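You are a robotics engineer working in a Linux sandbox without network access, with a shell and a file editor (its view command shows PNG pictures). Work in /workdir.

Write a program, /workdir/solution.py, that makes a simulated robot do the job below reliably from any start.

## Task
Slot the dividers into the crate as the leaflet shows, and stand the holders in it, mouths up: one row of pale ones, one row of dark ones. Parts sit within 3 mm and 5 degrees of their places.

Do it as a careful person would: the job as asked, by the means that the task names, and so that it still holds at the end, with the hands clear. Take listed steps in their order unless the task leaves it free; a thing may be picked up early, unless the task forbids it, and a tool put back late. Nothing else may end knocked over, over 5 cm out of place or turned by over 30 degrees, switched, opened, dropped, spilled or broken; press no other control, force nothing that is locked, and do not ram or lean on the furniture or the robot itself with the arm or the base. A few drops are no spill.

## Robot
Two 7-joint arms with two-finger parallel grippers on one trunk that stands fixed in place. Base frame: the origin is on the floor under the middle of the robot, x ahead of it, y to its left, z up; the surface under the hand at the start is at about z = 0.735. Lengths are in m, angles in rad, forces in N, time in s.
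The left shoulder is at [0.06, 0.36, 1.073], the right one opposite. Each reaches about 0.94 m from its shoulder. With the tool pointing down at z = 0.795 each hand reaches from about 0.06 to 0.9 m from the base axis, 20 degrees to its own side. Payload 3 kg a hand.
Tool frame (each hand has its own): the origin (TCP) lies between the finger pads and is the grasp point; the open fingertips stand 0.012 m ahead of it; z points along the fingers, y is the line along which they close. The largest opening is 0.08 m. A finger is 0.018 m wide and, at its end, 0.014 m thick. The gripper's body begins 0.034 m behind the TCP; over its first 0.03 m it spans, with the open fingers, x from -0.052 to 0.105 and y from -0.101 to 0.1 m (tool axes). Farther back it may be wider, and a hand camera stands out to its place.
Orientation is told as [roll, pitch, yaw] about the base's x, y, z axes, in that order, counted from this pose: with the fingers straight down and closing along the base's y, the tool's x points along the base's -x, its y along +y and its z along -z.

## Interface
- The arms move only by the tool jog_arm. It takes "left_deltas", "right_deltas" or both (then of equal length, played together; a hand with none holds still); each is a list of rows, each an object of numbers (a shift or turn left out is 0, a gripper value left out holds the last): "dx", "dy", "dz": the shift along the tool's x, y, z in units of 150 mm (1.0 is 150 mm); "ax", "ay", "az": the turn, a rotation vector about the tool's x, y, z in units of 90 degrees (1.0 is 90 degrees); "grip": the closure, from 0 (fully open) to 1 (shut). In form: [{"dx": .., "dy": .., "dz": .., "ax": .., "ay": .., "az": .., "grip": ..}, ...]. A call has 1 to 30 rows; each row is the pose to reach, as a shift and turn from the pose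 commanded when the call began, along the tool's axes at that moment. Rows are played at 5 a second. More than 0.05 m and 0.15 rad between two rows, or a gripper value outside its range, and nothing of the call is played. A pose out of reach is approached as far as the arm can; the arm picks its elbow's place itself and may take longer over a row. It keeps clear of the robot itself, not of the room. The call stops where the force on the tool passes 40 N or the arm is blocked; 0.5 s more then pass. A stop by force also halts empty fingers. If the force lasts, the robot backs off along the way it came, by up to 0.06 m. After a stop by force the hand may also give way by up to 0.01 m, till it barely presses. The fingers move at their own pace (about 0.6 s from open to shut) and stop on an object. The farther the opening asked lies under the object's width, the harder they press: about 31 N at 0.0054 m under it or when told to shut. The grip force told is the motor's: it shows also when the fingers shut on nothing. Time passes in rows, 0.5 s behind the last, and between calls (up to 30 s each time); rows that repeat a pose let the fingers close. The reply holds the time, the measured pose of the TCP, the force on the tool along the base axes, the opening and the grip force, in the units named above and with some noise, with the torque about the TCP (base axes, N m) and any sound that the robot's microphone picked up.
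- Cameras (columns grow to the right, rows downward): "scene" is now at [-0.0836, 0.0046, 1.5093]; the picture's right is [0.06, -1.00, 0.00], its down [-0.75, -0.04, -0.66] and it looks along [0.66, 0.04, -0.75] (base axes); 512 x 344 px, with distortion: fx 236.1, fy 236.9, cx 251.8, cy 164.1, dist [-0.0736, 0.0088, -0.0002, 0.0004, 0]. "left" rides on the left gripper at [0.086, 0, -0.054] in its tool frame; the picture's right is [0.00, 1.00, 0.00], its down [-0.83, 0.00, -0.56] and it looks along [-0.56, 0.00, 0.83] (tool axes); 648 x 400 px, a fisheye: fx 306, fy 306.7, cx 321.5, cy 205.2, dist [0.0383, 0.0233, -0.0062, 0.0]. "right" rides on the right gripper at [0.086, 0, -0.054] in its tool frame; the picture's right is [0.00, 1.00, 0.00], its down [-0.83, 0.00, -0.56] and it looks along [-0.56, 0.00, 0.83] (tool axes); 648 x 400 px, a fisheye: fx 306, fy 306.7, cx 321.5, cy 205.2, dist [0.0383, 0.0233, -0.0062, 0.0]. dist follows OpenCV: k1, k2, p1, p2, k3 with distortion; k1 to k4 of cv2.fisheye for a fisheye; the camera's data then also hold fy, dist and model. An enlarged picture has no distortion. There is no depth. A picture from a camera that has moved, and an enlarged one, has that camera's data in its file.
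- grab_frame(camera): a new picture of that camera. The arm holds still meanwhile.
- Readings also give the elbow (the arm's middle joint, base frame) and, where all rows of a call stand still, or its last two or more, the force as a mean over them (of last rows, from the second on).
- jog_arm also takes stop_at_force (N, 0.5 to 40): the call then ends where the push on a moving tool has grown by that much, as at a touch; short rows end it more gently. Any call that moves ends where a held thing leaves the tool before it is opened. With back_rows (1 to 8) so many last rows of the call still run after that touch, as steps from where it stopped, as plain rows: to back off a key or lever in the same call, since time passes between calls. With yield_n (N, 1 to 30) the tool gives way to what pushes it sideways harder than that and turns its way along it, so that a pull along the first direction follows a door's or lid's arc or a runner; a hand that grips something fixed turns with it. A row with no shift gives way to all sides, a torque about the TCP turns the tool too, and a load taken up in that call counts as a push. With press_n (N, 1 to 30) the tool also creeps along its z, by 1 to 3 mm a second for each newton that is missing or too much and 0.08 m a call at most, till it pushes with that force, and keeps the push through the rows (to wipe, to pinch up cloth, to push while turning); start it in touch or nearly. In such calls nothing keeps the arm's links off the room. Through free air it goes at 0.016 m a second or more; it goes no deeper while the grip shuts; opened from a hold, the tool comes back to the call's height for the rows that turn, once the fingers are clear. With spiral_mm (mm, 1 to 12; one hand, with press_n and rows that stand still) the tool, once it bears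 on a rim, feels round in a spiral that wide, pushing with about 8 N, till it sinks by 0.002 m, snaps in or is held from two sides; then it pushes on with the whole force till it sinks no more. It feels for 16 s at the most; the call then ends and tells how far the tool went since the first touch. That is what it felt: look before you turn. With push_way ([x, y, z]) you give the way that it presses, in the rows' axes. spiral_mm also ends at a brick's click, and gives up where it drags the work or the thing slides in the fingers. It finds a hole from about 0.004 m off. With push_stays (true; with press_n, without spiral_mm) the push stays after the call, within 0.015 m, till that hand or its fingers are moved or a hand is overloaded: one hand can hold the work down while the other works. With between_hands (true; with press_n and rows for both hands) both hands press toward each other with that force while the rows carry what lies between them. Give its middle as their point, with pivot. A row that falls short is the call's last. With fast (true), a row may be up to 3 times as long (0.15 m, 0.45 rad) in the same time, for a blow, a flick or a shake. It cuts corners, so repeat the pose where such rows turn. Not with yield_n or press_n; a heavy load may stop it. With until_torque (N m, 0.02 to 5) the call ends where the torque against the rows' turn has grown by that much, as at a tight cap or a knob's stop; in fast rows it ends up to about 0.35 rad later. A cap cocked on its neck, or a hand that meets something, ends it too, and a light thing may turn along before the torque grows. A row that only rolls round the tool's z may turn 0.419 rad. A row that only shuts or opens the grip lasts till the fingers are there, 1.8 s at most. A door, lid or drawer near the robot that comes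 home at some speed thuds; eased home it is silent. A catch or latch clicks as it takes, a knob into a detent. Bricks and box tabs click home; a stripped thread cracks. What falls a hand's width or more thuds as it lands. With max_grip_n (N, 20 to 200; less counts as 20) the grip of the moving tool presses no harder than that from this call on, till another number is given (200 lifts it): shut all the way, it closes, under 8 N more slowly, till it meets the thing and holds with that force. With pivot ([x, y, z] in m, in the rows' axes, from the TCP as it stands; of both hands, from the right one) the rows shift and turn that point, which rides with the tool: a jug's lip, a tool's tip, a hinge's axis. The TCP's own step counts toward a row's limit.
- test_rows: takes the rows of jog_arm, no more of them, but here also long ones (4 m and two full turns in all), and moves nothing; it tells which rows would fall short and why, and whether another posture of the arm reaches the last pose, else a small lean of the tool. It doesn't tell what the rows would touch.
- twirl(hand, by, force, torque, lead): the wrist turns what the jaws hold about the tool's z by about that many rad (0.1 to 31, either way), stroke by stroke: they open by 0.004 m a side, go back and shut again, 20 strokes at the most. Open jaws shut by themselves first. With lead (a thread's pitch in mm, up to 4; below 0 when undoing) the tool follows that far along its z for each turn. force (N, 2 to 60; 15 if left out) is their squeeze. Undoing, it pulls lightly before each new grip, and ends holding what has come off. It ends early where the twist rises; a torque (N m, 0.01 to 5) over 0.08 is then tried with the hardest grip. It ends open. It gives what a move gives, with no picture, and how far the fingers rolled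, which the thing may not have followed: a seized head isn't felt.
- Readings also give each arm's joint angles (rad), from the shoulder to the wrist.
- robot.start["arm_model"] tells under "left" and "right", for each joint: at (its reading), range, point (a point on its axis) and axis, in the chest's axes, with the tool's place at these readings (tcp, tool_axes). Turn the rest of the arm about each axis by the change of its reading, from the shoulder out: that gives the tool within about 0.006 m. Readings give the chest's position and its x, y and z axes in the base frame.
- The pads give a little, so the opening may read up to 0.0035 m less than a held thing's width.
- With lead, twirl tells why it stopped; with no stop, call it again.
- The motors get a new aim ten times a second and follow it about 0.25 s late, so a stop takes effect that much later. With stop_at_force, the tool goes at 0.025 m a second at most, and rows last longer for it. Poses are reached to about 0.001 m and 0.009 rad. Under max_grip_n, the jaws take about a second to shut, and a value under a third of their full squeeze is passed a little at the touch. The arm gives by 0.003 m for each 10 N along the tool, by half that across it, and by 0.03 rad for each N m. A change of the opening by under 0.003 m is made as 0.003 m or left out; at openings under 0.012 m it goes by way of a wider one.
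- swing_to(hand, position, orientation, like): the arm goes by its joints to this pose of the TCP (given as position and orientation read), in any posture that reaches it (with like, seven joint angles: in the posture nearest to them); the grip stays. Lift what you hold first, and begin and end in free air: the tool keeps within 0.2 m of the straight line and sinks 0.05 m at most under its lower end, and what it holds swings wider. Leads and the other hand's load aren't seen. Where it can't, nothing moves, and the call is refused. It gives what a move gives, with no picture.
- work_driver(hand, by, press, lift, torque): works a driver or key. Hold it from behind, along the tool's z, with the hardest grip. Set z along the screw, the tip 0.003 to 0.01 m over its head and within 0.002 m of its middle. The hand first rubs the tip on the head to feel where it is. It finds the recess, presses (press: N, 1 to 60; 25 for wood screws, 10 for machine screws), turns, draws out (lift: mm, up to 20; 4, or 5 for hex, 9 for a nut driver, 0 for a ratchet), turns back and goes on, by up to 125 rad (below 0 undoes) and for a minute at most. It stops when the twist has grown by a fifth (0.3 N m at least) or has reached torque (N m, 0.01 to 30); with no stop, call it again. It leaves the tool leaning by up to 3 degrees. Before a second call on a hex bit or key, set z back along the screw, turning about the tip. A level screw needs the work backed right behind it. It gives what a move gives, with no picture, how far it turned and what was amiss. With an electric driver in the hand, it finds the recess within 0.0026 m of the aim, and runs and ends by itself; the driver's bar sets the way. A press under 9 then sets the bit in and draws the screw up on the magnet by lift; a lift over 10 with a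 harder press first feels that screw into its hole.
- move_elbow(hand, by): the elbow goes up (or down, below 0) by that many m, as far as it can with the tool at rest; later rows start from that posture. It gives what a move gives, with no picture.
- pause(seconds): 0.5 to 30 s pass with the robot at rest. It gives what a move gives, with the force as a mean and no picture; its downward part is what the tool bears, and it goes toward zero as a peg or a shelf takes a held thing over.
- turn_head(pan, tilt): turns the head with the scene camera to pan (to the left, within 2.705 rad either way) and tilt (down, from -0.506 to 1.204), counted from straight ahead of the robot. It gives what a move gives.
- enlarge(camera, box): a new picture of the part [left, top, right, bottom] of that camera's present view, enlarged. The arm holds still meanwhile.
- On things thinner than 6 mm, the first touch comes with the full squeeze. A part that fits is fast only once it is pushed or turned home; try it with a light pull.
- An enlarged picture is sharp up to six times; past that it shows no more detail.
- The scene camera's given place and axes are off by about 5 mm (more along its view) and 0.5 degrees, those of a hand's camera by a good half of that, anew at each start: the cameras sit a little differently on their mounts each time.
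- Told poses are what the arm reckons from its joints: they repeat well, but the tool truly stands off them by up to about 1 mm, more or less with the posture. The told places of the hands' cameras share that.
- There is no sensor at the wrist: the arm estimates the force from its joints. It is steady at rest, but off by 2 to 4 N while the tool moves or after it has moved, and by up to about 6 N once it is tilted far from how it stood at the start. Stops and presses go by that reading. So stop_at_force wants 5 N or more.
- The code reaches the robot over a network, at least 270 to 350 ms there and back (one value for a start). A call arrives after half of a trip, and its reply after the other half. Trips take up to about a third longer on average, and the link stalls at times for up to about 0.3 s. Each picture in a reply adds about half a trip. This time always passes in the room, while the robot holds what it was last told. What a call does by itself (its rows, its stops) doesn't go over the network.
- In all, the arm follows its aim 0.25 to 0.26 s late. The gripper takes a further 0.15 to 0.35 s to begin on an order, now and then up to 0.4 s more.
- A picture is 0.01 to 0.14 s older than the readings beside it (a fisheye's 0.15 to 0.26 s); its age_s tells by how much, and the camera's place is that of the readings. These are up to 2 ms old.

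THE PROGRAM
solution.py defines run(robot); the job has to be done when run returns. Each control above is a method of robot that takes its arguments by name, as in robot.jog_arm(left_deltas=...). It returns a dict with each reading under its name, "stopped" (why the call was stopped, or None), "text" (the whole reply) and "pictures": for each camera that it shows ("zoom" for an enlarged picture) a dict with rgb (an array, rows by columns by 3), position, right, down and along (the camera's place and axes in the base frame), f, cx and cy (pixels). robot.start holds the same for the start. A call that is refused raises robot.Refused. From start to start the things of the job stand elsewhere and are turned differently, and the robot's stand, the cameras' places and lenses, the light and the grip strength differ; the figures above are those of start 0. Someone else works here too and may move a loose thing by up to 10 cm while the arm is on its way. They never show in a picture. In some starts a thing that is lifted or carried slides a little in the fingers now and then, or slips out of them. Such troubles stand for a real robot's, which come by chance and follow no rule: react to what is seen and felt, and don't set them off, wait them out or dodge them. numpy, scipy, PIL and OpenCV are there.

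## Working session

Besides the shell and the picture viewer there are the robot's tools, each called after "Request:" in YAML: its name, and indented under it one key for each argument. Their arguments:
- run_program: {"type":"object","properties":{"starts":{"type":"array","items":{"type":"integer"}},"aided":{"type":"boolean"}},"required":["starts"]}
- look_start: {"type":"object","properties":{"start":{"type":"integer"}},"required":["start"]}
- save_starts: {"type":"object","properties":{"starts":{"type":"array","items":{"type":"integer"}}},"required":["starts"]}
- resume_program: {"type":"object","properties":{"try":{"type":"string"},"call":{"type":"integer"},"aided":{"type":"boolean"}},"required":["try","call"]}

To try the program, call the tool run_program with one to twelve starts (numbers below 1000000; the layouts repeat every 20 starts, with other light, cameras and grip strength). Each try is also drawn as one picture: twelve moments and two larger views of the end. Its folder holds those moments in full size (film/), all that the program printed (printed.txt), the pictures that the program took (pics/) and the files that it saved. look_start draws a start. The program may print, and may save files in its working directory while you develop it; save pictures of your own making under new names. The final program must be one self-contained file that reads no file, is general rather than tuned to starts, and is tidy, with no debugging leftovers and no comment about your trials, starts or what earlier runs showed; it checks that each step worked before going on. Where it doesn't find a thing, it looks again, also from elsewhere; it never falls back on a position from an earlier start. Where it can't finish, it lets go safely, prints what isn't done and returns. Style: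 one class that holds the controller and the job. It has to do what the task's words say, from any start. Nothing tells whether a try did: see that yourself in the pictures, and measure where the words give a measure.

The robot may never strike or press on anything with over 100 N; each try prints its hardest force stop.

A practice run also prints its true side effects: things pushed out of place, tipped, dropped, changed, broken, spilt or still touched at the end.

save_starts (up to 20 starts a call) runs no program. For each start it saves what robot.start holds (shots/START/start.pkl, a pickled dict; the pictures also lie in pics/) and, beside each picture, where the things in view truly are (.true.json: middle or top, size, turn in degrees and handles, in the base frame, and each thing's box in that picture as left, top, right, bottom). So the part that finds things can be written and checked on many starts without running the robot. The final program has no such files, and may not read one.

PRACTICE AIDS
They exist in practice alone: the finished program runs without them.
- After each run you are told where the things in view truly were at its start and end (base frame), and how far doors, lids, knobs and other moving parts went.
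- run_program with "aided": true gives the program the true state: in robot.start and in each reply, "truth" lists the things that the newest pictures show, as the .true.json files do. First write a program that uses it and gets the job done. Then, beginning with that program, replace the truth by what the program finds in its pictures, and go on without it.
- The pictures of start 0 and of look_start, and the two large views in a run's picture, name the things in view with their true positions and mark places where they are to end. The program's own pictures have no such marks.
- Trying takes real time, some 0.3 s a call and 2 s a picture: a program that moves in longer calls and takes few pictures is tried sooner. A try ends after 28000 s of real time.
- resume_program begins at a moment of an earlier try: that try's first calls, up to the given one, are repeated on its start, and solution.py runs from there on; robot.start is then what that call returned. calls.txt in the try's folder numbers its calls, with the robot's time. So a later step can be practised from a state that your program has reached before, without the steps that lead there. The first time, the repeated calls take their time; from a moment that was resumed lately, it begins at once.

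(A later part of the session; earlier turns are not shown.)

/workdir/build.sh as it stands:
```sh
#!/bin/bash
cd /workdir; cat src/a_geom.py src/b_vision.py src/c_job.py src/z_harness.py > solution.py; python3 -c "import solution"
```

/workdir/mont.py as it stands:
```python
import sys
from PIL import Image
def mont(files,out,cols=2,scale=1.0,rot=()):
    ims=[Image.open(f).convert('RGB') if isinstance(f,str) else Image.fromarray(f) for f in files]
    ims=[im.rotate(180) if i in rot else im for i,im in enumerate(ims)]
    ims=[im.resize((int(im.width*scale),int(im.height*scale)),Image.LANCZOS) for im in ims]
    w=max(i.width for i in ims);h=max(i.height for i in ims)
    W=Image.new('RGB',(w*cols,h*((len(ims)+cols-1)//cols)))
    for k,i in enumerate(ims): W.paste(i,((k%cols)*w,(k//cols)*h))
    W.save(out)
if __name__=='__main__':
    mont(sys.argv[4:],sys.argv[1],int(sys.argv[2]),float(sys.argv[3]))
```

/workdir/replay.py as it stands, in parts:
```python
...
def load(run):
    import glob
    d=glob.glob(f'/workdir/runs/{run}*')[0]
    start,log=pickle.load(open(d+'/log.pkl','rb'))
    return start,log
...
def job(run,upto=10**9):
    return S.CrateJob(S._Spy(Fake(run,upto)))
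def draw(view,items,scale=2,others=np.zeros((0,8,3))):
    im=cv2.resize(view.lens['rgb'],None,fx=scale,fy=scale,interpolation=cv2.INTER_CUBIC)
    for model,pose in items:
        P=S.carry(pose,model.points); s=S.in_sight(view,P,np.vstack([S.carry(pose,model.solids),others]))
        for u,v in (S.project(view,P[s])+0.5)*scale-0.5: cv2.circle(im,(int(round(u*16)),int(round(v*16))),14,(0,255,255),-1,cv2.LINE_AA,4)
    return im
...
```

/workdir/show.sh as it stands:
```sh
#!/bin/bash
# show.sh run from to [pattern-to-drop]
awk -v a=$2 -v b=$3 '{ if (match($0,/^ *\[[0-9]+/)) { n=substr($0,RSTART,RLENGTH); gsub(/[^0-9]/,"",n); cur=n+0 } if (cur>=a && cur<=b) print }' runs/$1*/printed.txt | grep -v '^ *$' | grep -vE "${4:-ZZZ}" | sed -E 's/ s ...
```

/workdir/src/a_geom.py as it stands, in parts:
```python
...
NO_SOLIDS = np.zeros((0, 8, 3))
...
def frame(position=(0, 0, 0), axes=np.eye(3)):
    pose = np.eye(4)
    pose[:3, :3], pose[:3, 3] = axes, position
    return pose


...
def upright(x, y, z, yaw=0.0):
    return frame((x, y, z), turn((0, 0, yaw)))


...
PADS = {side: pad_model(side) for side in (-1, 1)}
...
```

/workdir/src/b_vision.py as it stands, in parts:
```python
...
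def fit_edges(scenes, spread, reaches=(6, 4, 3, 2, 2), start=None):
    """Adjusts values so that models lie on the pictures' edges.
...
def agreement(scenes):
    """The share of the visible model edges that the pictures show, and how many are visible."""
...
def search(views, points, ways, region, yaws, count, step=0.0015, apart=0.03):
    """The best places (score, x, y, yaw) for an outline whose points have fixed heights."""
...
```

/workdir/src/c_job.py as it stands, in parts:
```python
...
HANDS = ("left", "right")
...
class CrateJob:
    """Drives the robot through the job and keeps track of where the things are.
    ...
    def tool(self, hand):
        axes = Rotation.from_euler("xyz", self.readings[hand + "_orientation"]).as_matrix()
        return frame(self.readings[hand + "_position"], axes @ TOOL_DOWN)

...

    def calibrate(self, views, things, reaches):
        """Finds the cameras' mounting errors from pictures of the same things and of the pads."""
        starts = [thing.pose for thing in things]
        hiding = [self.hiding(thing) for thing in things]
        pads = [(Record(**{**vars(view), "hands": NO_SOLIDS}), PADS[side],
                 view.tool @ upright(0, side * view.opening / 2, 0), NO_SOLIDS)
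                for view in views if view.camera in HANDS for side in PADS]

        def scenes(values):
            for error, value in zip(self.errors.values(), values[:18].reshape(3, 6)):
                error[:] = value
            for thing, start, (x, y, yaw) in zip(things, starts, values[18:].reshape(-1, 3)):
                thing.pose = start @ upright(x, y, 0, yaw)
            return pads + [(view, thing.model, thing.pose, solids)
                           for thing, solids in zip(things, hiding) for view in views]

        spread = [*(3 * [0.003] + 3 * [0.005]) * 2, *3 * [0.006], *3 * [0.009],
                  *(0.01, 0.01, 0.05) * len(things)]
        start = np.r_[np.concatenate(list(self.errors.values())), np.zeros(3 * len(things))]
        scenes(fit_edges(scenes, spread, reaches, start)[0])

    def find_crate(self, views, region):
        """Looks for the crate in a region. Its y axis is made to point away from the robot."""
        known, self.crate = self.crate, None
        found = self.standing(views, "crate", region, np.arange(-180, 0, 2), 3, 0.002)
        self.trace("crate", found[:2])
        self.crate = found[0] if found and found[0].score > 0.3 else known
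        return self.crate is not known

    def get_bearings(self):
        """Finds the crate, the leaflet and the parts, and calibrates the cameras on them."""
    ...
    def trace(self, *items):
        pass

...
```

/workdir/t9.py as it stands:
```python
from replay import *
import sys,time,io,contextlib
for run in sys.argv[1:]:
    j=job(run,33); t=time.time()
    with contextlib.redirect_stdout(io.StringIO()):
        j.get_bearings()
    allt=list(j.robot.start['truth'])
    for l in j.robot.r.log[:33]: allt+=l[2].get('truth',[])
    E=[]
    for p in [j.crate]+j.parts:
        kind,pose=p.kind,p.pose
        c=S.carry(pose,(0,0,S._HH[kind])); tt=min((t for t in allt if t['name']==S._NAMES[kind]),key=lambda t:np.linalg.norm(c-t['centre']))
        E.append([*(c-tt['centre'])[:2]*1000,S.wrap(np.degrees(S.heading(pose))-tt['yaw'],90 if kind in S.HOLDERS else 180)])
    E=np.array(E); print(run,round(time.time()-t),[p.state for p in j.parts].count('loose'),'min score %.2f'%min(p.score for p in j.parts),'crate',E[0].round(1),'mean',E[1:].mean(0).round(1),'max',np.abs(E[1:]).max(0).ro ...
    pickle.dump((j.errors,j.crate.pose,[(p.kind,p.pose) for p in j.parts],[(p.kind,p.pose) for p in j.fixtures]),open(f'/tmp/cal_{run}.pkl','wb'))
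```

View /workdir/tmp/a.png

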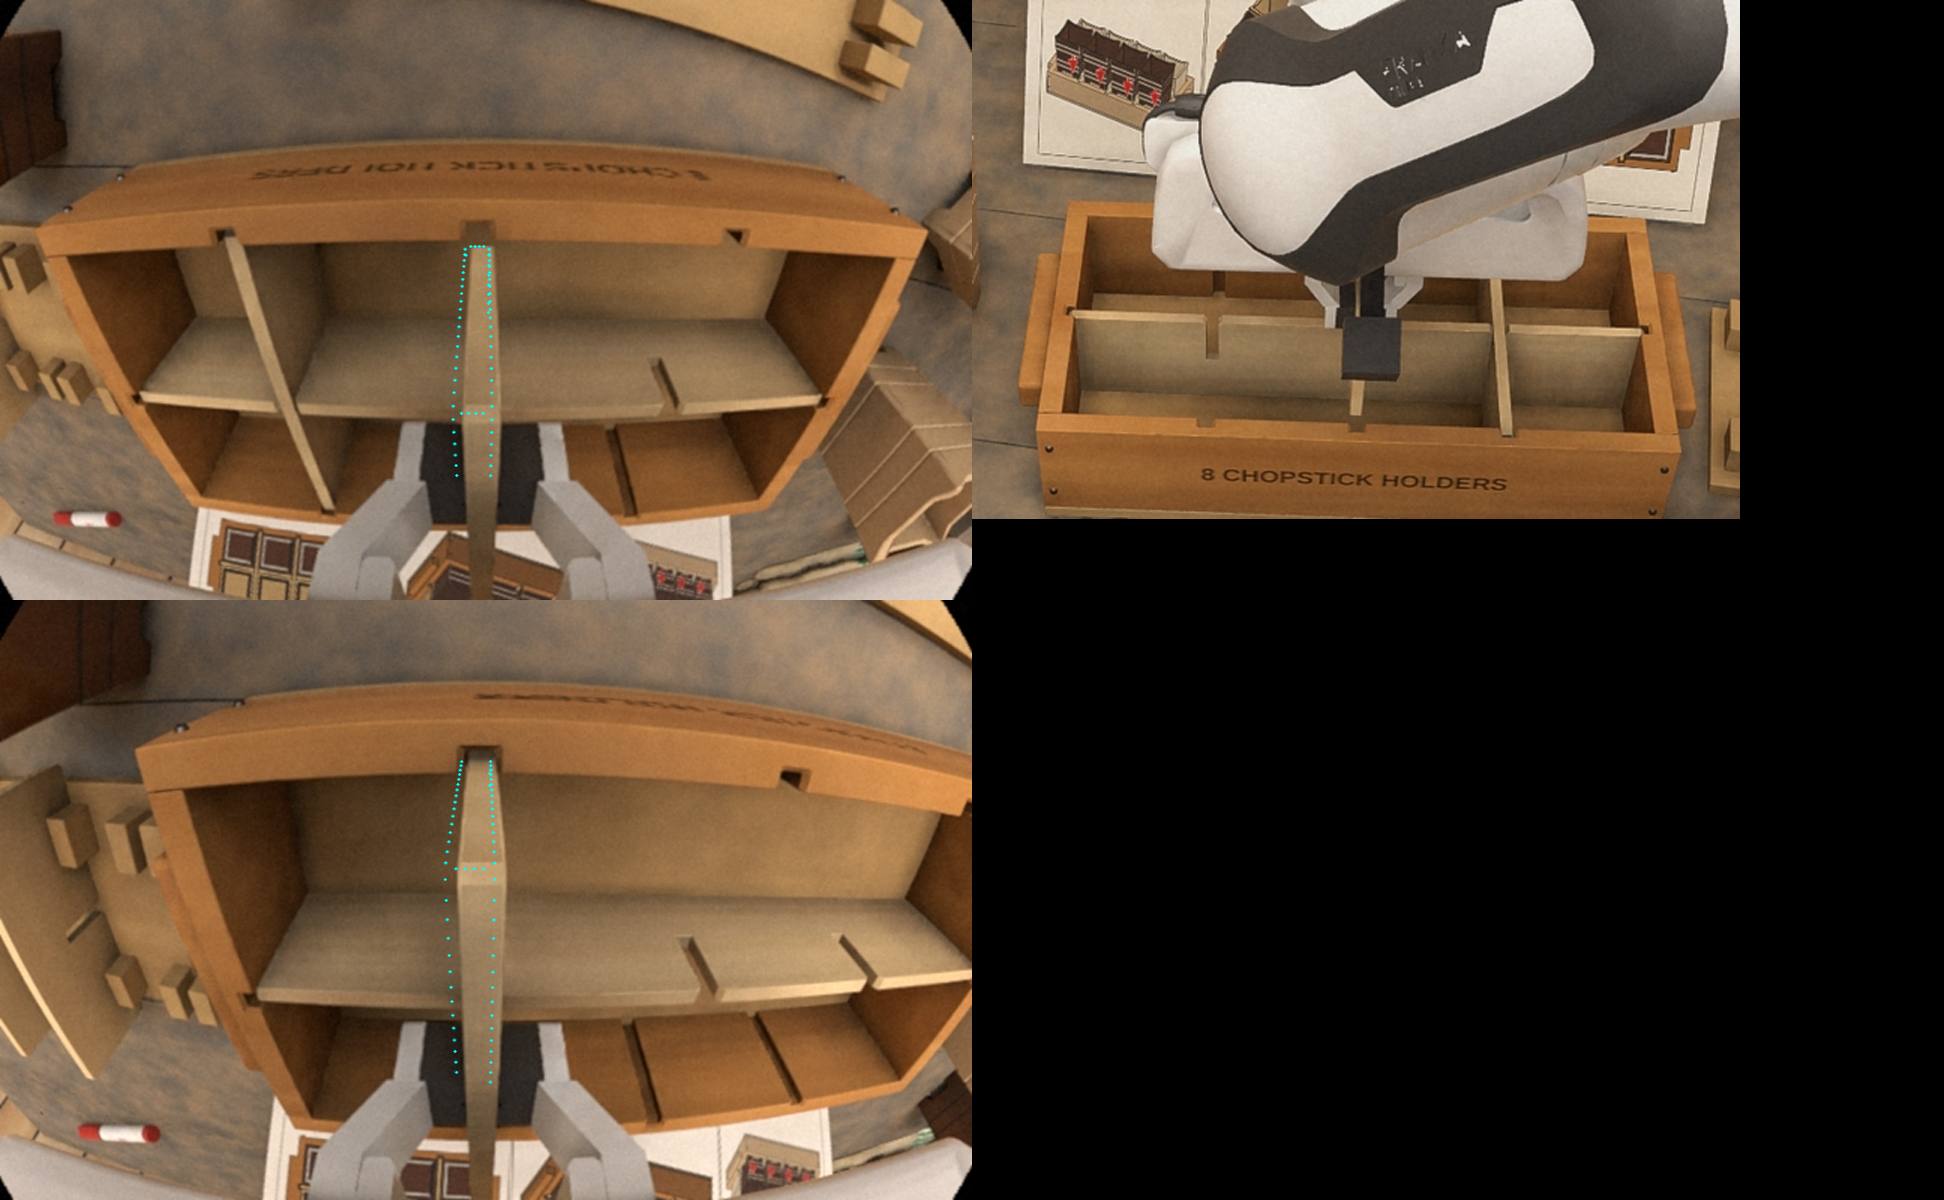

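```bash
cd /workdir && cat > t14.py <<'EOF'
from replay import *
import io,contextlib
j=job(sys.argv[1],33)
keep={}
oc=S.CrateJob.calibrate
def cal(self,views,things,reaches):
    oc(self,views,things,reaches); keep['v']=views; print({k:np.round(e*1000,1).tolist() for k,e in self.errors.items()},file=sys.stderr)
S.CrateJob.calibrate=cal
with contextlib.redirect_stdout(io.StringIO()): j.get_bearings()
ims=[]
for h in S.HANDS:
    v=[v for v in keep['v'] if v.camera==h][1]; v.hands=S.NO_SOLIDS
    items=[(S.PADS[s],v.tool@S.upright(0,s*v.opening/2,0)) for s in S.PADS]
    print(h,v.opening,[S.agreement([(v,m,p,S.NO_SOLIDS)]) for m,p in items])
    im=draw(v,items,3); ims.append(im[750:1150,400:1550])
mont(ims,'tmp/a.png',1)
EOF
python3 t14.py 010_start7
```

```text
left 0.08 [(np.float64(0.7709203500809433), np.float64(19.429810660084705)), (np.float64(0.7710934830049992), np.float64(19.40433100537599))]
right 0.08 [(np.float64(0.19123717276612234), np.float64(19.111059923937795)), (np.float64(0.30466456706924555), np.float64(19.055212669224193))]{'left': [2.1, -2.1, 3.8, -4.0, 4.7, -0.6], 'right': [-1.0, 4.1, -0.8, -0.7, 3.9, -2.3], 'scene': [0.0, 0.0, 0.0, 0.0, 0.0, 0.0]}
{'left': [2.1, -2.3, 3.8, -5.0, 5.4, -0.5], 'right': [-0.5, 4.2, -0.6, -0.4, 1.8, -1.8], 'scene': [-2.9, -5.3, 1.6, -8.7, 4.2, 1.4]}
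{'left': [2.3, -2.0, 3.9, -3.4, 3.7, -0.8], 'right': [0.9, 3.8, -0.7, -1.6, -1.6, -3.7], 'scene': [-3.6, -2.6, 2.8, -6.3, 5.4, 0.0]}
```

View /workdir/tmp/a.png

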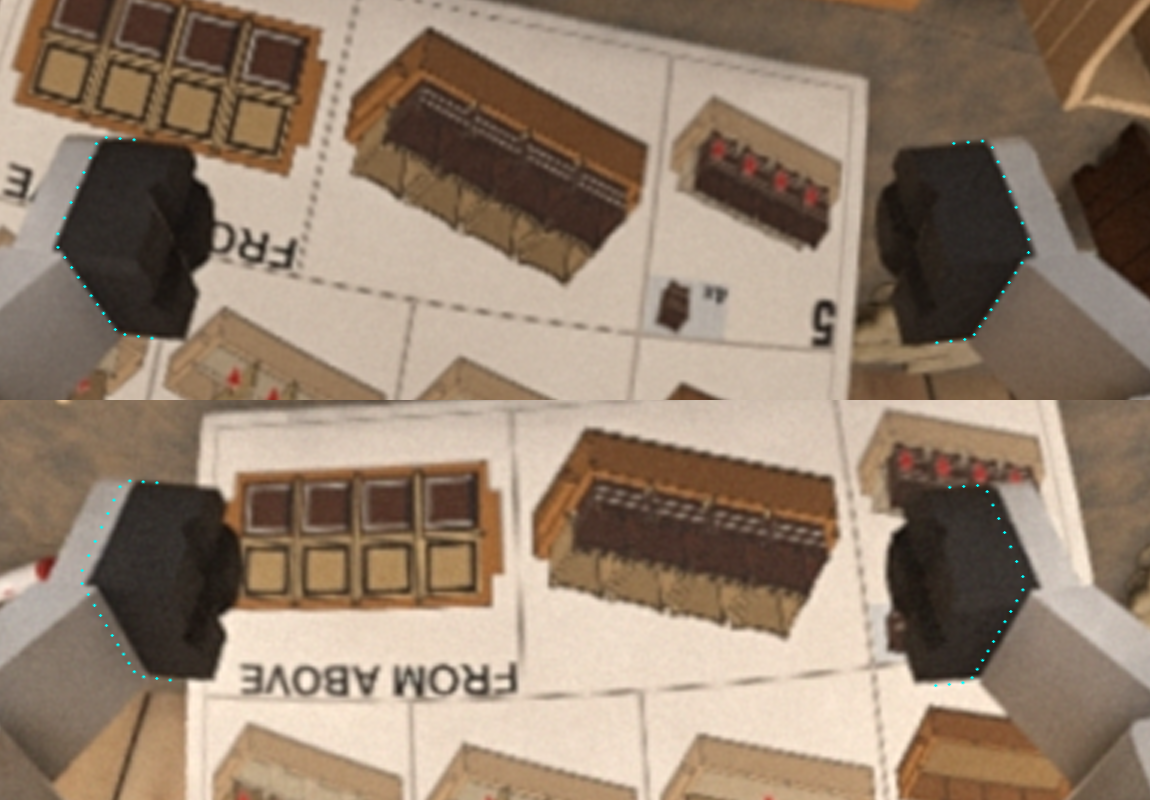

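```bash
cd /workdir && W=200 ./show.sh 010_start7 110 4000 "\] (crate|load|off|lowered|  fits|update|descended|calibrated)|TRUTH" | awk '{k=$0; sub(/^ *\[[0-9]+ ?[0-9s]*\]/,"",k); k=substr(k,1,14); c[k]++; if (c[k]<=5) print}' | head -50; grep -c "\] plan" runs/010_start7/printed.txt runs/010_start8/printed.txt
```

```text
[195 338s] set down m[0.8,0.6,-1.3,1.7,-5.9,-0.0]
[199 343s] plan short(0.640,-0.150,0.772 y-180.0 l0.0 err -13.6,0.4,0.0 0.0d t0) right 3.1545 0.0060 
[205 354s] gripped short(0.652,-0.149,0.772 y179.9 l0.0 err -2.2,0.6,0.0 -0.1d t0) 0.0055 0.0060
[311 516s] set down m[1.4,-0.6,14.9,-2.2,-7.3,-2.4]
[315 520s] plan short(0.643,-0.151,0.772 y179.8 l0.0 err -10.0,-0.1,0.0 -0.2d t2) right 3.1547 0.0060 
[321 531s] gripped short(0.647,-0.151,0.772 y-180.0 l0.0 err -6.3,-0.5,0.0 0.0d t1) 0.0055 0.0060
[427 698s] set down m[0.2,0.1,11.9,-4.5,-9.7,4.4]
[431 702s] plan short(0.643,-0.149,0.772 y-179.7 l0.0 err -12.5,0.7,0.0 0.3d t0) right 3.1592 0.0060 
[437 713s] gripped short(0.654,-0.149,0.772 y-179.7 l0.0 err -1.6,-0.3,0.0 0.3d t1) 0.0055 0.0060
   [438] TEXT ['stopped in row 7 (right hand): the held thing left the tool']
[438 715s] lost short(0.653,-0.148,0.817 y-179.8 l0.3 err -3.3,2.7,45.0 0.2d t3) 0.0000
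[450 727s] standing short(0.654,-0.152,0.772 y-0.0 l0.0 err -1.7,-1.4,0.0 -0.0d t3)
[451 727s] plan short(0.654,-0.152,0.772 y-0.0 l0.0 err -1.7,-1.4,0.0 -0.0d t3) right 3.1753 0.0060 
[457 748s] gripped short(0.657,-0.152,0.772 y-0.0 l0.0 err 0.7,-1.3,0.0 -0.0d t1) 0.0055 0.0060
   [566] TEXT ['stopped in row 9 (right hand): the held thing left the tool']
[566 910s] lost short(0.638,-0.149,0.884 y179.7 l0.2 err -96.3,25.0,118.8 -1.3d t86) 0.0000
[576 918s] standing short(0.689,0.019,0.772 y98.2 l0.0 err 83.5,23.5,0.0 -89.8d t0)
[577 918s] plan short(0.640,-0.260,0.772 y-0.0 l0.0 err -0.5,0.4,0.0 -0.0d t0) right 4.5336 0.0060 
[583 938s] gripped short(0.640,-0.259,0.772 y0.0 l0.0 err -0.2,0.5,0.0 0.0d t0) 0.0055 0.0060
[695 1100s] set down m[0.7,0.5,17.7,-1.9,-15.7,6.6]
[707 1111s] standing short(0.657,-0.147,0.772 y0.2 l0.0 err -1.9,2.4,0.0 0.2d t4)
[829 1306s] set down m[-0.5,-1.1,16.0,-2.1,-3.3,7.1]
[930 1464s] set down m[1.0,0.1,22.4,-0.4,4.1,-5.7]
[983 1552s] set down m[1.0,-0.1,14.5,-1.4,-7.5,7.2]
   [994] TEXT ['stopped in row 7 (right hand): the held thing left the tool']
[994 1569s] lost short(0.647,-0.147,0.826 y179.9 l0.3 err -8.8,2.9,54.3 -0.1d t0) 0.0000
[1005 1579s] standing short(0.656,-0.150,0.772 y0.1 l0.0 err -0.3,0.3,0.0 0.1d t0)
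[1127 1773s] set down m[-0.8,-0.5,12.4,-1.9,-2.7,4.8]
[1171 1852s] set down m[2.0,-0.5,13.8,2.5,-9.3,0.2]
[1287 2034s] set down m[1.4,-0.6,13.7,1.7,-12.3,0.7]
[1337 2117s] set down m[-1.1,-1.3,15.6,-2.2,-1.5,9.6]
[1386 2202s] set down m[1.0,0.2,0.3,-0.2,-8.3,-2.5]
   [1397] TEXT ['stopped in row 6 (right hand): the held thing left the tool']
[1397 2219s] lost short(0.648,-0.150,0.807 y-179.6 l0.3 err -3.4,0.3,35.2 0.4d t0) 0.0000
[1409 2232s] standing short(0.650,-0.150,0.772 y0.2 l0.0 err -0.7,0.1,0.0 0.2d t0)
   [1691] TEXT ['stopped in row 6 (right hand): the held thing left the tool']
[1691 2680s] lost short(0.639,-0.151,0.814 y179.6 l0.1 err -18.2,-0.6,41.6 -0.4d t0) 0.0000
[1815 2873s] set down m[0.1,-1.0,12.1,-2.9,-10.7,6.2]
[1928 3048s] set down m[0.8,-1.0,13.3,1.6,-8.4,3.9]
[2192 3435s] set down m[-0.5,0.1,23.3,3.6,-4.1,4.2]
[2391 3731s] set down m[-0.3,-0.1,0.6,0.3,-4.9,-2.3]
[2689 4181s] set down m[3.0,0.3,14.1,1.3,-3.5,-7.6]
[2930 4546s] set down m[-0.3,-0.9,10.1,-1.3,-9.3,6.8]
[3403 5262s] set down m[-1.0,0.3,1.5,1.7,-4.0,-6.9]
Not done. Still to be put into the crate: {'long': 0,'short': 2,'pale': 4,'dark': 4}
real 12102 cpu 380 calls 3529
runs/010_start7/printed.txt:40
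runs/010_start8/printed.txt:40
```

```bash
cd /workdir && W=150 ./show.sh 010_start8 58 4000 "\] (crate|load|off|lowered|  fits|update|descended|calibrated|gripped)|TRUTH" | head -30;  W=170 ./show.sh 010_start8 58 112 "\] (crate|off|update|descended|gripped)" | head -40
```

```text
[63 126s] check long(0.614,-0.003,0.772 y81.7 l0.0 err 0.5,1.7,0.0 -0.3d t0) 0.9419 m[0.3,0.1,-0.1,-6.8,-2.5,-0.1]
[64 126s] plan short(0.640,-0.249,0.772 y-0.1 l0.0 err 0.4,1.5,0.0 -0.1d t0) right 2.5959 0.0060 
[196 322s] set down m[0.4,-0.6,-1.9,-4.0,-9.0,-4.8]
[200 326s] plan short(0.639,-0.248,0.772 y-0.5 l0.0 err 21.6,1.8,0.0 -0.5d t0) right 2.5942 0.0060 
[322 513s] set down m[-0.6,0.4,18.2,0.7,5.0,2.3]
[326 518s] plan short(0.639,-0.250,0.772 y0.1 l0.0 err 28.5,0.6,0.0 0.1d t3) right 2.5943 0.0060 
[451 710s] set down m[-0.9,0.2,9.6,-2.6,-0.7,-1.1]
[455 715s] plan short(0.630,-0.248,0.772 y-0.1 l0.0 err 16.3,1.6,0.0 -0.1d t0) right 2.5819 0.0060 
[578 908s] set down m[-1.2,-0.1,-0.2,-6.3,-2.1,-5.1]
[582 912s] plan short(0.644,-0.248,0.772 y-0.3 l0.0 err 29.0,2.1,0.0 -0.3d t0) right 2.6094 0.0060 
[609 965s] set down m[-1.6,0.5,6.5,1.5,7.8,2.1]
[613 969s] plan short(0.635,-0.248,0.772 y-0.0 l0.0 err 9.7,1.2,0.0 -0.0d t0) right 2.5899 0.0060 
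[772 1210s] set down m[-0.3,-0.2,-3.3,2.1,2.0,-1.5]
[784 1219s] standing short(0.623,-0.246,0.772 y-0.0 l0.0 err -3.3,3.0,0.0 -0.0d t3)
[785 1219s] plan short(0.623,-0.246,0.772 y-0.0 l0.0 err -3.3,3.0,0.0 -0.0d t3) right 2.5715 0.0060 
[809 1275s] set down m[0.1,-0.4,0.5,3.6,-2.8,-2.9]
[813 1279s] plan short(0.639,-0.248,0.772 y0.1 l0.0 err -10.2,1.9,0.0 0.1d t0) right 2.5977 0.0060 
[924 1454s] set down m[1.4,-0.4,16.0,-2.6,3.7,2.6]
[928 1459s] plan short(0.647,-0.248,0.772 y-0.1 l0.0 err -3.6,2.0,0.0 -0.1d t0) right 2.6171 0.0060 
[965 1520s] set down m[1.0,-0.7,27.0,-6.0,5.3,-1.0]
[969 1524s] plan short(0.641,-0.249,0.772 y0.0 l0.0 err -17.0,1.7,0.0 0.0d t2) right 2.6019 0.0060 
   [976] TEXT ['stopped in row 8 (right hand): the held thing left the tool']
[976 1538s] lost short(0.642,-0.250,0.825 y-0.0 l0.4 err 3.3,-0.2,52.9 0.0d t0) 0.0000
[986 1545s] standing short(0.639,-0.248,0.772 y-0.1 l0.0 err 0.1,0.8,0.0 -0.1d t0)
[987 1545s] plan short(0.639,-0.248,0.772 y-0.1 l0.0 err 0.1,0.8,0.0 -0.1d t0) right 2.5973 0.0060 
[1100 1727s] set down m[0.7,-0.6,17.9,3.1,-1.9,-0.1]
[1104 1731s] plan short(0.640,-0.248,0.772 y0.1 l0.0 err -10.5,1.8,0.0 0.1d t0) right 2.6008 0.0060 
[1208 1902s] set down m[1.4,-0.2,25.0,2.0,2.0,5.1]
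[1220 1910s] standing short(0.663,-0.246,0.772 y0.1 l0.0 err -2.0,3.3,0.0 0.1d t3)
[1221 1910s] plan short(0.663,-0.246,0.772 y0.1 l0.0 err -2.0,3.3,0.0 0.1d t3) right 2.6549 0.0060 
[58 116s]   fits 0.2342 0.4591 m[-6.5,0.2,14.3,-2.7,-230.3,3.3]
[58 116s] load long(0.616,-0.004,0.824 y81.8 l0.5 err 1.8,1.3,-0.7 -0.2d t0) 0.4591 m[0.8,0.1,1.1,8.2,-1.4,0.9]
[59 121s] lowered -0.0030 -0.0003 [1.1,-2.2,5.1]
[60 121s]   fits 0.1910 0.4717 m[1.0,0.4,12.8,-2.0,-274.2,2.0]
[60 121s] load long(0.616,-0.003,0.771 y81.8 l0.4 err 1.7,1.6,-0.7 -0.2d t0) 0.4717 m[0.8,0.1,1.1,8.2,-1.4,0.9]
[63 126s] check long(0.614,-0.003,0.772 y81.7 l0.0 err 0.5,1.7,0.0 -0.3d t0) 0.9419 m[0.3,0.1,-0.1,-6.8,-2.5,-0.1]
[64 126s] plan short(0.640,-0.249,0.772 y-0.1 l0.0 err 0.4,1.5,0.0 -0.1d t0) right 2.5959 0.0060 
[74 147s]   fits 0.6027 0.5789 m[-11.5,0.4,12.4,-8.4,-224.6,2.9]
[74 147s] load short(0.603,-0.078,0.910 y-8.5 l0.9 err 0.1,0.8,1.0 -0.5d t0) 0.6027 m[0.3,0.4,0.0,-9.0,-10.5,7.1]
[77 150s]   fits 0.4818 0.5961 m[-12.1,0.3,13.7,-2.9,-132.2,3.1]
[77 150s] load short(0.618,-0.081,0.831 y-8.3 l7.0 err 13.9,-1.4,-10.1 -0.3d t1) 0.5961 m[-12.1,0.3,13.7,-2.9,-132.2,3.1]
[80 154s]   fits 0.6213 0.6894 m[-22.6,0.3,18.1,-7.0,-207.6,-0.2]
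[80 154s] load short(0.604,-0.078,0.842 y-7.8 l0.1 err 13.2,-0.1,-13.0 0.2d t8) 0.6213 m[-12.3,0.4,13.8,-4.4,-131.6,1.6]
[83 157s]   fits 0.5872 0.6787 m[-15.3,0.4,12.2,-10.2,-256.2,1.3]
[83 157s] load short(0.610,-0.079,0.846 y-8.3 l7.1 err 18.7,-1.2,-8.4 -0.3d t8) 0.6787 m[-15.3,0.4,12.2,-10.2,-256.2,1.3]
[86 160s]   fits 0.6054 0.6797 m[-18.2,0.5,8.8,-13.6,-258.7,-0.7]
[86 160s] load short(0.604,-0.078,0.843 y-8.2 l0.2 err 16.6,-1.1,-11.3 0.8d t15) 0.6054 m[-15.2,0.5,12.1,-14.7,-256.3,-1.9]
[87 164s] lowered 0.0520 0.0006 [0.6,-0.9,0.6]
[88 164s]   fits 0.4510 0.4729 m[-21.4,-0.0,24.0,2.1,-230.9,-0.6]
[88 164s] load short(0.603,-0.078,0.824 y-8.2 l0.2 err 17.5,-1.0,-10.8 0.8d t15) 0.4510 m[-15.2,0.5,12.1,-14.7,-256.3,-1.9]
[89 167s] lowered -0.0030 0.0290 [1.7,-0.6,1.3]
[90 169s] lowered -0.0030 0.0286 [0.4,-0.3,0.7]
[91 171s] lowered -0.0030 0.0283 [-0.1,0.3,-0.1]
[92 171s]   fits 0.3473 0.4624 m[-27.5,-0.1,22.4,4.5,44.7,-0.6]
[92 171s] load short(0.609,-0.079,0.800 y-8.2 l0.2 err 19.7,-1.9,-10.0 0.8d t22) 0.4624 m[-15.2,0.5,12.1,-14.7,-256.3,-1.9]
[96 178s]   fits 0.4976 0.6342 m[-24.1,0.4,5.4,-9.2,-157.2,1.5]
[96 178s] load short(0.611,-0.080,0.911 y-8.4 l6.1 err 27.6,-2.9,-7.5 0.6d t23) 0.6342 m[-24.1,0.4,5.4,-9.2,-157.2,1.5]
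[99 181s]   fits 0.5919 0.6019 m[-25.4,0.3,11.6,-11.0,-80.1,1.1]
[99 181s] load short(0.603,-0.079,0.910 y-8.6 l0.2 err 28.3,-2.7,-5.2 0.4d t17) 0.5919 m[-24.1,0.3,5.4,-9.0,-157.5,3.0]
[102 184s]   fits 0.5867 0.6243 m[-21.0,0.3,13.0,-6.5,20.0,-0.3]
[102 184s] load short(0.602,-0.078,0.841 y-8.0 l0.2 err 28.2,-3.3,-5.8 0.0d t17) 0.5867 m[-24.0,0.3,5.4,-8.8,-156.0,1.9]
[105 187s]   fits 0.5697 0.6169 m[-19.4,0.4,12.7,-8.5,44.5,-0.1]
[105 187s] load short(0.603,-0.078,0.842 y-8.5 l0.5 err 28.4,-2.7,-4.7 0.5d t17) 0.5697 m[-23.8,0.4,5.4,-12.0,-152.4,2.3]
[108 190s]   fits 0.5440 0.6082 m[-19.2,0.3,12.9,-6.8,49.7,0.0]
[108 190s] load short(0.604,-0.079,0.842 y-8.5 l0.2 err 28.6,-2.8,-4.7 0.5d t16) 0.5440 m[-23.7,0.3,5.4,-11.3,-151.0,2.3]
[109 194s] lowered 0.0520 0.0001 [1.2,-0.7,0.1]
[110 194s]   fits 0.4339 0.4696 m[-26.8,-0.1,20.2,4.5,24.9,-0.6]
[110 194s] load short(0.604,-0.079,0.824 y-8.5 l0.2 err 28.8,-2.6,-5.0 0.5d t16) 0.4339 m[-23.7,0.3,5.4,-11.3,-151.0,2.3]
[111 197s] lowered -0.0030 0.0402 [-0.3,0.1,-0.4]
[112 199s] lowered -0.0030 0.0398 [0.8,0.0,1.8]
```

```bash
cd /workdir && python3 - <<'EOF'
import re,numpy as np
for run in ('010_start7','010_start8','010_start0','010_start2'):
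    last=None;out=[];sc=[]
    L=open(f'runs/{run}/printed.txt').read().split('\n')
    for l in L:
        m=re.match(r'\[(\d+) \d+s\] crate crate\(([-\d.]+),([-\d.]+),\S+ y(\S+) .*\) ([\d.]+) m',l)
        if m:
            p=np.array([float(m[2]),float(m[3])]); sc.append(float(m[5]))
            if last is not None and np.linalg.norm(p-last)>0.004: out.append((int(m[1]),((p-last)*1000).round().tolist()))
            last=p
    print(run,'crate jumps',out[:14],'scores',np.percentile(sc,[0,5,50]).round(2))
    H=[(float(m[1]),float(m[2]),float(m[3]),float(m[4])) for l in L for m in [re.search(r'load (?:pale|dark)\(.* err (\S+),(\S+),(\S+) .*\) ([\d.]+) m',l)] if m]
    if H: H=np.array(H); print('  holders n',len(H),'max err',np.abs(H[:,:3]).max(0),'scores',np.percentile(H[:,3],[0,10,50]).round(2))
EOF
W=170 ./show.sh 010_start0 34 400 "\] (crate|load|off|lowered|  fits|update|descended|gripped|check)" | head -30; grep -c "\] off" runs/010_start0/printed.txt runs/010_start2/printed.txt
```

```text
010_start7 crate jumps [(1036, [15.0, -119.0]), (1039, [-20.0, 120.0]), (1202, [-90.0, -15.0]), (1205, [86.0, 15.0]), (1443, [-4.0, 0.0]), (3037, [-4.0, -2.0])] scores [0.74 0.76 0.78]
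010_start8 crate jumps [(1908, [-16.0, -124.0]), (1911, [48.0, 253.0]), (1914, [9.0, -3.0]), (1919, [-20.0, -126.0]), (1922, [4.0, -1.0])] scores [0.69 0.76 0.8 ]
  holders n 33 max err [1.4 3.  1.7] scores [0.55 0.56 0.65]
010_start0 crate jumps [] scores [0.64 0.73 0.82]
  holders n 57 max err [1.4 3.6 4.3] scores [0.52 0.56 0.66]
010_start2 crate jumps [] scores [0.65 0.77 0.83]
  holders n 32 max err [1.3 2.1 1.8] scores [0.55 0.57 0.66]
[34 54s] plan long(0.435,0.001,0.772 y90.1 l0.0 err -0.3,0.6,0.0 0.1d t0) right 1.4099 0.0060 
[58 119s] plan short(0.640,-0.249,0.772 y0.0 l0.0 err 0.3,0.7,0.0 0.0d t0) right 3.1857 0.0060 
[107 197s] plan short(0.641,-0.304,0.772 y0.1 l0.0 err 0.7,0.6,0.0 0.1d t0) right 3.2969 0.0060 
[134 246s] plan short(0.641,-0.360,0.772 y0.1 l0.0 err 1.2,0.4,0.0 0.1d t0) right 3.4557 0.0060 
[168 312s] plan pale(0.427,0.215,0.794 y87.2 l0.0 err -0.4,0.9,-0.0 0.2d t0) left 1.0596 0.0050 
[189 355s] plan pale(0.482,-0.383,0.794 y1.3 l0.0 err 0.2,0.4,0.0 -0.7d t0) right 1.1955 0.0050 
[208 397s] plan pale(0.667,0.296,0.794 y16.4 l0.0 err -0.5,1.2,0.0 0.4d t0) left 1.4111 0.0050 
[228 436s] plan pale(0.555,0.381,0.794 y4.8 l0.0 err -0.1,1.3,0.0 -0.2d t0) left 1.6518 0.0050 
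[246 473s] plan dark(0.449,0.397,0.794 y11.8 l0.0 err -1.0,0.7,0.0 -0.2d t0) left 1.0422 0.0050 
[265 516s] plan dark(0.504,-0.289,0.794 y6.5 l0.0 err 0.4,0.0,0.0 0.5d t0) right 1.0879 0.0050 
[284 556s] plan dark(0.544,0.259,0.794 y15.4 l0.0 err -0.7,0.8,0.0 0.4d t0) left 1.1558 0.0050 
[302 592s] plan dark(0.801,0.393,0.794 y83.9 l0.0 err -0.5,0.8,0.0 -0.1d t0) left 1.9624 0.0050 
Done: the dividers and both rows of holders are in the crate.
real 1261 cpu 60 calls 375
runs/010_start0/printed.txt:49
runs/010_start2/printed.txt:24
```

```bash
cd /workdir && grep -E "\] (load (pale|dark)|plan (pale|dark))" runs/010_start0/printed.txt | sed -E 's/\([-0-9., ]+ y[-0-9.]+ l[0-9.]+ s[0-9.]+//; s/, /,/g; s/ [0-9]+s\]/]/' | cut -c1-110 | head -42
```

```text
[168] plan pale err -0.4,0.9,-0.0 0.2d t0) left 1.0596 0.0050 
[176] load pale err 0.5,-0.1,0.8 0.1d t0) 0.6803 m[0.5,-0.3,-1.2,4.2,2.9,-2.7]
[178] load pale err 0.2,-0.6,1.1 -0.4d t0) 0.6742 m[0.5,-0.3,-1.3,4.2,2.8,-1.7]
[180] load pale err 0.7,0.4,1.9 0.1d t0) 0.6969 m[0.6,-0.3,-1.3,4.6,3.3,-1.7]
[182] load pale err 0.1,0.1,1.2 0.1d t0) 0.6421 m[0.5,-0.3,-1.4,2.6,0.6,-2.6]
[184] load pale err 0.2,-0.4,1.5 0.2d t1) 0.6446 m[0.5,-0.3,-1.3,1.4,-1.8,-3.1]
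[189] plan pale err 0.2,0.4,0.0 -0.7d t0) right 1.1955 0.0050 
[197] load pale err 0.3,0.4,0.0 0.2d t0) 0.6881 m[-1.5,0.4,-1.7,-11.8,1.1,-3.2]
[199] load pale err 0.2,1.4,-0.3 0.2d t1) 0.6767 m[-1.5,0.3,-1.9,-12.3,2.5,-2.9]
[201] load pale err 0.2,0.4,0.7 0.2d t1) 0.6622 m[-1.4,0.3,-2.3,-13.3,-0.7,-2.4]
[203] load pale err 0.2,1.0,0.8 0.3d t1) 0.6569 m[-1.3,0.3,-2.5,-15.8,-6.4,-4.5]
[208] plan pale err -0.5,1.2,0.0 0.4d t0) left 1.4111 0.0050 
[216] load pale err -0.1,-0.7,0.1 -0.2d t0) 0.7052 m[0.2,-0.3,-0.9,3.4,3.5,-2.2]
[218] load pale err 0.2,-0.3,0.9 0.2d t0) 0.6945 m[0.1,-0.2,-1.4,4.9,6.1,-1.9]
[220] load pale err 0.2,-0.1,0.8 0.2d t0) 0.6958 m[0.1,-0.3,-1.5,5.0,5.8,-2.1]
[222] load pale err 0.7,-0.4,1.0 0.2d t0) 0.6289 m[0.0,-0.2,-1.3,0.8,3.0,-3.0]
[224] load pale err 0.5,0.5,1.2 0.1d t0) 0.6084 m[0.3,-0.1,-1.3,-2.8,5.6,-1.8]
[228] plan pale err -0.1,1.3,0.0 -0.2d t0) left 1.6518 0.0050 
[236] load pale err -0.2,-0.3,0.7 0.0d t0) 0.7238 m[0.1,-0.4,-1.4,2.5,1.4,-1.3]
[238] load pale err -0.1,-0.2,0.9 -0.0d t0) 0.7140 m[0.1,-0.3,-1.7,3.5,2.9,-0.7]
[240] load pale err 0.5,0.1,0.9 0.0d t0) 0.6404 m[-0.0,-0.2,-1.5,-0.9,-5.3,-2.4]
[242] load pale err 1.2,-0.6,1.1 -0.0d t0) 0.6285 m[-0.0,-0.2,-1.4,-3.0,-12.1,-1.6]
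[246] plan dark err -1.0,0.7,0.0 -0.2d t0) left 1.0422 0.0050 
[254] load dark err -0.0,-0.5,0.9 0.1d t0) 0.6597 m[-0.3,-0.3,-1.3,3.5,0.6,-2.2]
[256] load dark err 0.3,-0.6,1.5 0.0d t0) 0.6520 m[-0.2,-0.3,-1.6,3.7,0.3,-1.0]
[258] load dark err 0.5,-0.7,1.3 0.1d t1) 0.5417 m[-0.1,-0.3,-1.7,2.0,-3.8,-2.6]
[260] load dark err 0.6,-0.5,1.5 0.1d t0) 0.5772 m[-0.1,-0.2,-1.8,3.5,-5.2,-2.9]
[265] plan dark err 0.4,0.0,0.0 0.5d t0) right 1.0879 0.0050 
[273] load dark err -0.1,0.8,0.3 0.4d t0) 0.6427 m[-1.0,0.3,-0.4,-12.6,5.1,-2.6]
[275] load dark err 0.2,0.5,-0.2 -0.1d t0) 0.6409 m[-1.0,0.2,-0.3,-13.4,5.8,-2.1]
[277] load dark err -0.2,0.1,0.3 -0.3d t0) 0.6294 m[-1.0,0.4,-0.5,-13.1,4.0,0.6]
[279] load dark err -0.1,0.5,0.5 -0.0d t0) 0.6184 m[-0.7,0.3,-1.0,-13.4,-2.0,-4.0]
[284] plan dark err -0.7,0.8,0.0 0.4d t0) left 1.1558 0.0050 
[292] load dark err 0.2,0.2,1.0 -0.2d t0) 0.7008 m[-0.7,-0.3,-1.7,4.1,11.7,-2.8]
[294] load dark err 0.2,-0.7,1.6 -0.3d t0) 0.6934 m[-0.5,-0.3,-1.9,4.8,10.6,-1.3]
[296] load dark err 0.3,-0.0,1.2 -0.2d t0) 0.5763 m[-0.6,-0.2,-1.7,-1.4,7.4,-2.2]
[298] load dark err 0.5,0.4,1.2 -0.2d t0) 0.5833 m[-0.2,-0.1,-1.8,-0.5,7.3,-2.0]
[302] plan dark err -0.5,0.8,0.0 -0.1d t0) left 1.9624 0.0050 
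[310] load dark err -0.1,0.6,1.7 -0.0d t0) 0.6173 m[-1.0,-0.3,-0.5,5.8,-2.7,-1.6]
[312] load dark err 0.2,-0.6,1.3 -0.1d t0) 0.6451 m[-1.5,-0.4,-0.2,4.5,2.4,-0.0]
[314] load dark err 0.5,0.1,0.8 0.5d t1) 0.5430 m[-1.6,-0.2,0.1,-2.4,-0.7,-2.1]
[316] load dark err 1.2,-0.5,3.8 0.2d t0) 0.7045 m[-0.1,-0.2,-2.5,-0.4,-49.3,-0.2]
```

```bash
cd /workdir && python3 - <<'EOF'
p='src/c_job.py'; s=open(p).read()
old=s[s.index("    def calibrate(self"):s.index("    def find_crate(self")]
new='''    def calibrate(self, views, things, reaches):
        """Finds the cameras' mounting errors from pictures of the same things and of the pads.

        The arms stand a little off their told poses, so each of their pictures has its own shift.
        """
        starts = [thing.pose for thing in things]
        hiding = [self.hiding(thing) for thing in things]
        pads = [(Record(**{**vars(view), "hands": NO_SOLIDS}), PADS[side],
                 view.tool @ upright(0, side * view.opening / 2, 0), NO_SOLIDS)
                for view in views if view.camera in HANDS for side in PADS]

        def scenes(values):
            errors, moves, shifts = np.split(values.reshape(-1, 3), (6, 6 + len(things)))
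            for error, value in zip(self.errors.values(), errors.reshape(3, 6)):
                error[:] = value
            for thing, start, (x, y, yaw) in zip(things, starts, moves):
                thing.pose = start @ upright(x, y, 0, yaw)
            return pads + [(view, thing.model, frame(shift * (view.camera in HANDS)) @ thing.pose, solids)
                           for thing, solids in zip(things, hiding) for view, shift in zip(views, shifts)]

        spread = [*(3 * [0.003] + 3 * [0.005]) * 2, *3 * [0.006], *3 * [0.009],
                  *(0.01, 0.01, 0.05) * len(things), *3 * len(views) * [0.0006]]
        start = np.r_[np.concatenate(list(self.errors.values())), np.zeros(len(spread) - 18)]
        scenes(fit_edges(scenes, spread, reaches, start)[0])
        self.trace("pads", [round(float(agreement(pads[k:k + 2])[0]), 2) for k in range(0, len(pads), 2)])

'''
s=s.replace(old,new)
open(p,'w').write(s)
s=open('t9.py').read()
s=s.replace("with contextlib.redirect_stdout(io.StringIO()):","buf=io.StringIO()\n    with contextlib.redirect_stdout(buf):")
s=s.replace("flush=True)","[l.split('pads')[1] for l in buf.getvalue().split('\\n') if 'pads' in l][-1][:13],{k[0]:np.round(e*1000,1).tolist() for k,e in j.errors.items() if k!='scene'},flush=True)")
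open('t9.py','w').write(s)
EOF
./build.sh
export OMP_NUM_THREADS=1 OPENBLAS_NUM_THREADS=1
python3 t9.py 007_start4 007_start5 008_start0 008_start1 008_start2 010_start7 > /tmp/a.txt 2>&1 &
python3 t9.py 008_start3 008_start6 008_start7 008_start8 008_start9 010_start8 > /tmp/b.txt 2>&1; wait; cat /tmp/a.txt /tmp/b.txt | sed 's/, /,/g; s/min score//'
```

```text
007_start4 29 12  0.68 crate [-0.1 -0.5  0.2] mean [-0.1 -0.2 -0.1] max [0.4 0.7 0.4]  [0.84,0.86,{'l': [-1.7,-1.4,-4.2,-2.0,10.6,-0.1],'r': [1.0,-1.5,-0.7,-1.0,-3.3,-2.8]}
007_start5 29 12  0.67 crate [ 0.2 -0.1 -0.2] mean [0.7 0.2 0.1] max [1.2 1.  0.9]  [0.83,0.84,{'l': [1.9,0.7,-1.2,2.9,3.0,1.6],'r': [-0.4,1.9,-1.3,0.7,0.4,0.3]}
008_start0 30 12  0.62 crate [ 0.1  0.6 -0.4] mean [0.2 0.5 0. ] max [1.2 1.2 0.8]  [0.83,0.84,{'l': [-0.5,0.2,5.7,-5.0,-4.0,2.2],'r': [1.8,1.4,-2.7,4.2,1.2,-1.6]}
008_start1 31 12  0.60 crate [ 1.1 -0.6 -0.2] mean [ 1.  -0.7  0. ] max [1.7 1.5 0.8]  [0.83,0.84,{'l': [-2.2,-0.6,4.2,-0.6,1.0,1.2],'r': [-2.7,0.2,-3.1,-3.3,0.1,-2.3]}
008_start2 30 12  0.64 crate [-0.2 -0.4 -0.1] mean [0.4 0.1 0.1] max [0.7 0.9 0.9]  [0.82,0.84,{'l': [2.4,-1.2,-0.9,-0.8,2.4,-1.6],'r': [-0.7,-1.1,-1.0,-7.2,1.9,-3.1]}
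010_start7 29 12  0.65 crate [-0.9  0.3 -0.2] mean [0.  0.5 0.1] max [0.4 1.7 0.7]  [0.86,0.84,{'l': [2.2,-2.2,3.7,-4.0,3.6,-1.1],'r': [-0.6,3.9,-0.9,-2.0,-0.2,-3.7]}
008_start3 29 12  0.54 crate [-0.2  0.4 -0.1] mean [0.  0.3 0.3] max [0.8 1.1 0.8]  [0.84,0.84,{'l': [-1.5,0.4,0.1,-3.1,0.1,1.5],'r': [0.2,1.1,5.5,3.5,0.8,-0.3]}
008_start6 29 12  0.68 crate [0.2 0.9 0.4] mean [0.3 0.8 0. ] max [1.5 1.8 0.8]  [0.81,0.83,{'l': [1.4,2.4,4.5,-2.4,3.2,-2.1],'r': [-1.4,1.7,3.0,2.0,3.4,3.2]}
008_start7 30 12  0.65 crate [-0.9  0.3 -0.2] mean [-0.   0.4  0.1] max [0.5 1.8 0.8]  [0.86,0.84,{'l': [2.2,-2.2,3.7,-4.0,3.9,-1.5],'r': [-0.6,3.9,-0.9,-1.8,-0.2,-3.9]}
008_start8 30 12  0.59 crate [ 0.   0.9 -0.2] mean [0.3 1.4 0.1] max [1.7 2.1 0.5]  [0.82,0.85,{'l': [0.4,3.0,-1.7,-5.2,5.8,2.7],'r': [-1.6,1.5,-0.3,3.6,3.6,-1.1]}
008_start9 30 12  0.66 crate [-0.9  0.1  0.2] mean [-0.5  0.   0.2] max [1.4 1.  0.7]  [0.84,0.84,{'l': [0.2,0.4,-2.0,-2.5,3.5,-3.9],'r': [0.6,-0.0,-0.8,1.0,-0.6,0.7]}
010_start8 29 12  0.60 crate [ 0.1  0.8 -0.2] mean [0.3 1.2 0.1] max [1.6 1.9 0.6]  [0.82,0.85,{'l': [0.4,3.0,-1.7,-5.2,5.6,3.0],'r': [-1.6,1.4,-0.3,3.6,3.2,-0.5]}
```

```bash
cd /workdir && cat > t15.py <<'EOF'
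from replay import *
for run in sys.argv[1:]:
    start,log=load(run)
    print(run,[ (k,l[1]['hand']) for k,l in enumerate(log) if l[0]=='swing_to'])
    for h in S.HANDS:
        E=[(l[2][h+'_elbow'],l[2][h+'_joint angles']) for l in log if h+'_elbow' in l[2] and h+'_deltas' in l[1] and abs(abs(l[2][h+'_position'][1])-0.5)<0.01 and l[2][h+'_position'][2]>1.1]
        print(h,'start',start[h+'_joint angles'])
        for e,j in E[::2]: print('   ',np.round(e,2),np.round(j,2))
    Y=np.array([[l[2][h+'_elbow'] for h in S.HANDS] for l in log if 'left_elbow' in l[2] and 'right_elbow' in l[2]])
    print('elbow y range',Y[:,0,1].min(),Y[:,0,1].max(),Y[:,1,1].min(),Y[:,1,1].max(),'z min',Y[:,:,2].min())
print(start['arm_model']['left']['range'])
EOF
python3 t15.py 010_start2 010_start0
```

```text
010_start2 []
left start [0.082, 0.038, -0.021, 2.142, 0.002, 0.96, 0.059]
    [-0.02  0.37  1.39] [-0.08 -0.49 -0.24  2.42 -0.12  1.2  -0.55]
    [0.   0.32 1.39] [-0.47 -0.47  0.1   2.42  0.05  1.19 -0.7 ]
right start [0.248, 0.113, 0.077, 2.007, -0.01, 1.021, 0.328]
    [-0.02 -0.38  1.39] [-0.02 -0.5  -0.29  2.42 -0.14  1.2  -0.52]
    [-0.02 -0.36  1.39] [-0.16 -0.49 -0.17  2.43 -0.09  1.19 -0.58]
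elbow y range 0.2499 0.4241 -0.418 -0.2631 z min 1.2389
010_start0 []
left start [0.134, -0.031, 0.042, 2.115, 0.0, 1.058, 0.176]
    [-0.02  0.38  1.39] [-0.05 -0.49 -0.26  2.42 -0.13  1.2  -0.54]
    [0.01 0.3  1.39] [-0.59 -0.48  0.21  2.42  0.11  1.2  -0.75]
    [-0.02  0.37  1.39] [-0.08 -0.49 -0.24  2.43 -0.12  1.2  -0.56]
right start [0.168, 0.129, 0.077, 2.061, -0.012, 0.951, 0.251]
    [-0.02 -0.38  1.39] [-0.07 -0.49 -0.25  2.42 -0.12  1.2  -0.55]
    [ 0.01 -0.31  1.39] [-0.56 -0.48  0.18  2.42  0.09  1.19 -0.73]
    [-0.01 -0.35  1.39] [-0.22 -0.47 -0.12  2.42 -0.05  1.19 -0.61]
elbow y range 0.2299 0.4031 -0.487 -0.236 z min 1.2129
[[-2.86234, 2.86234], [-1.72788, 1.72788], [-2.86234, 2.86234], [0.10472, 3.03687], [-2.86234, 2.86234], [-0.57596, 3.12414], [-3.64774, 2.07694]]
```

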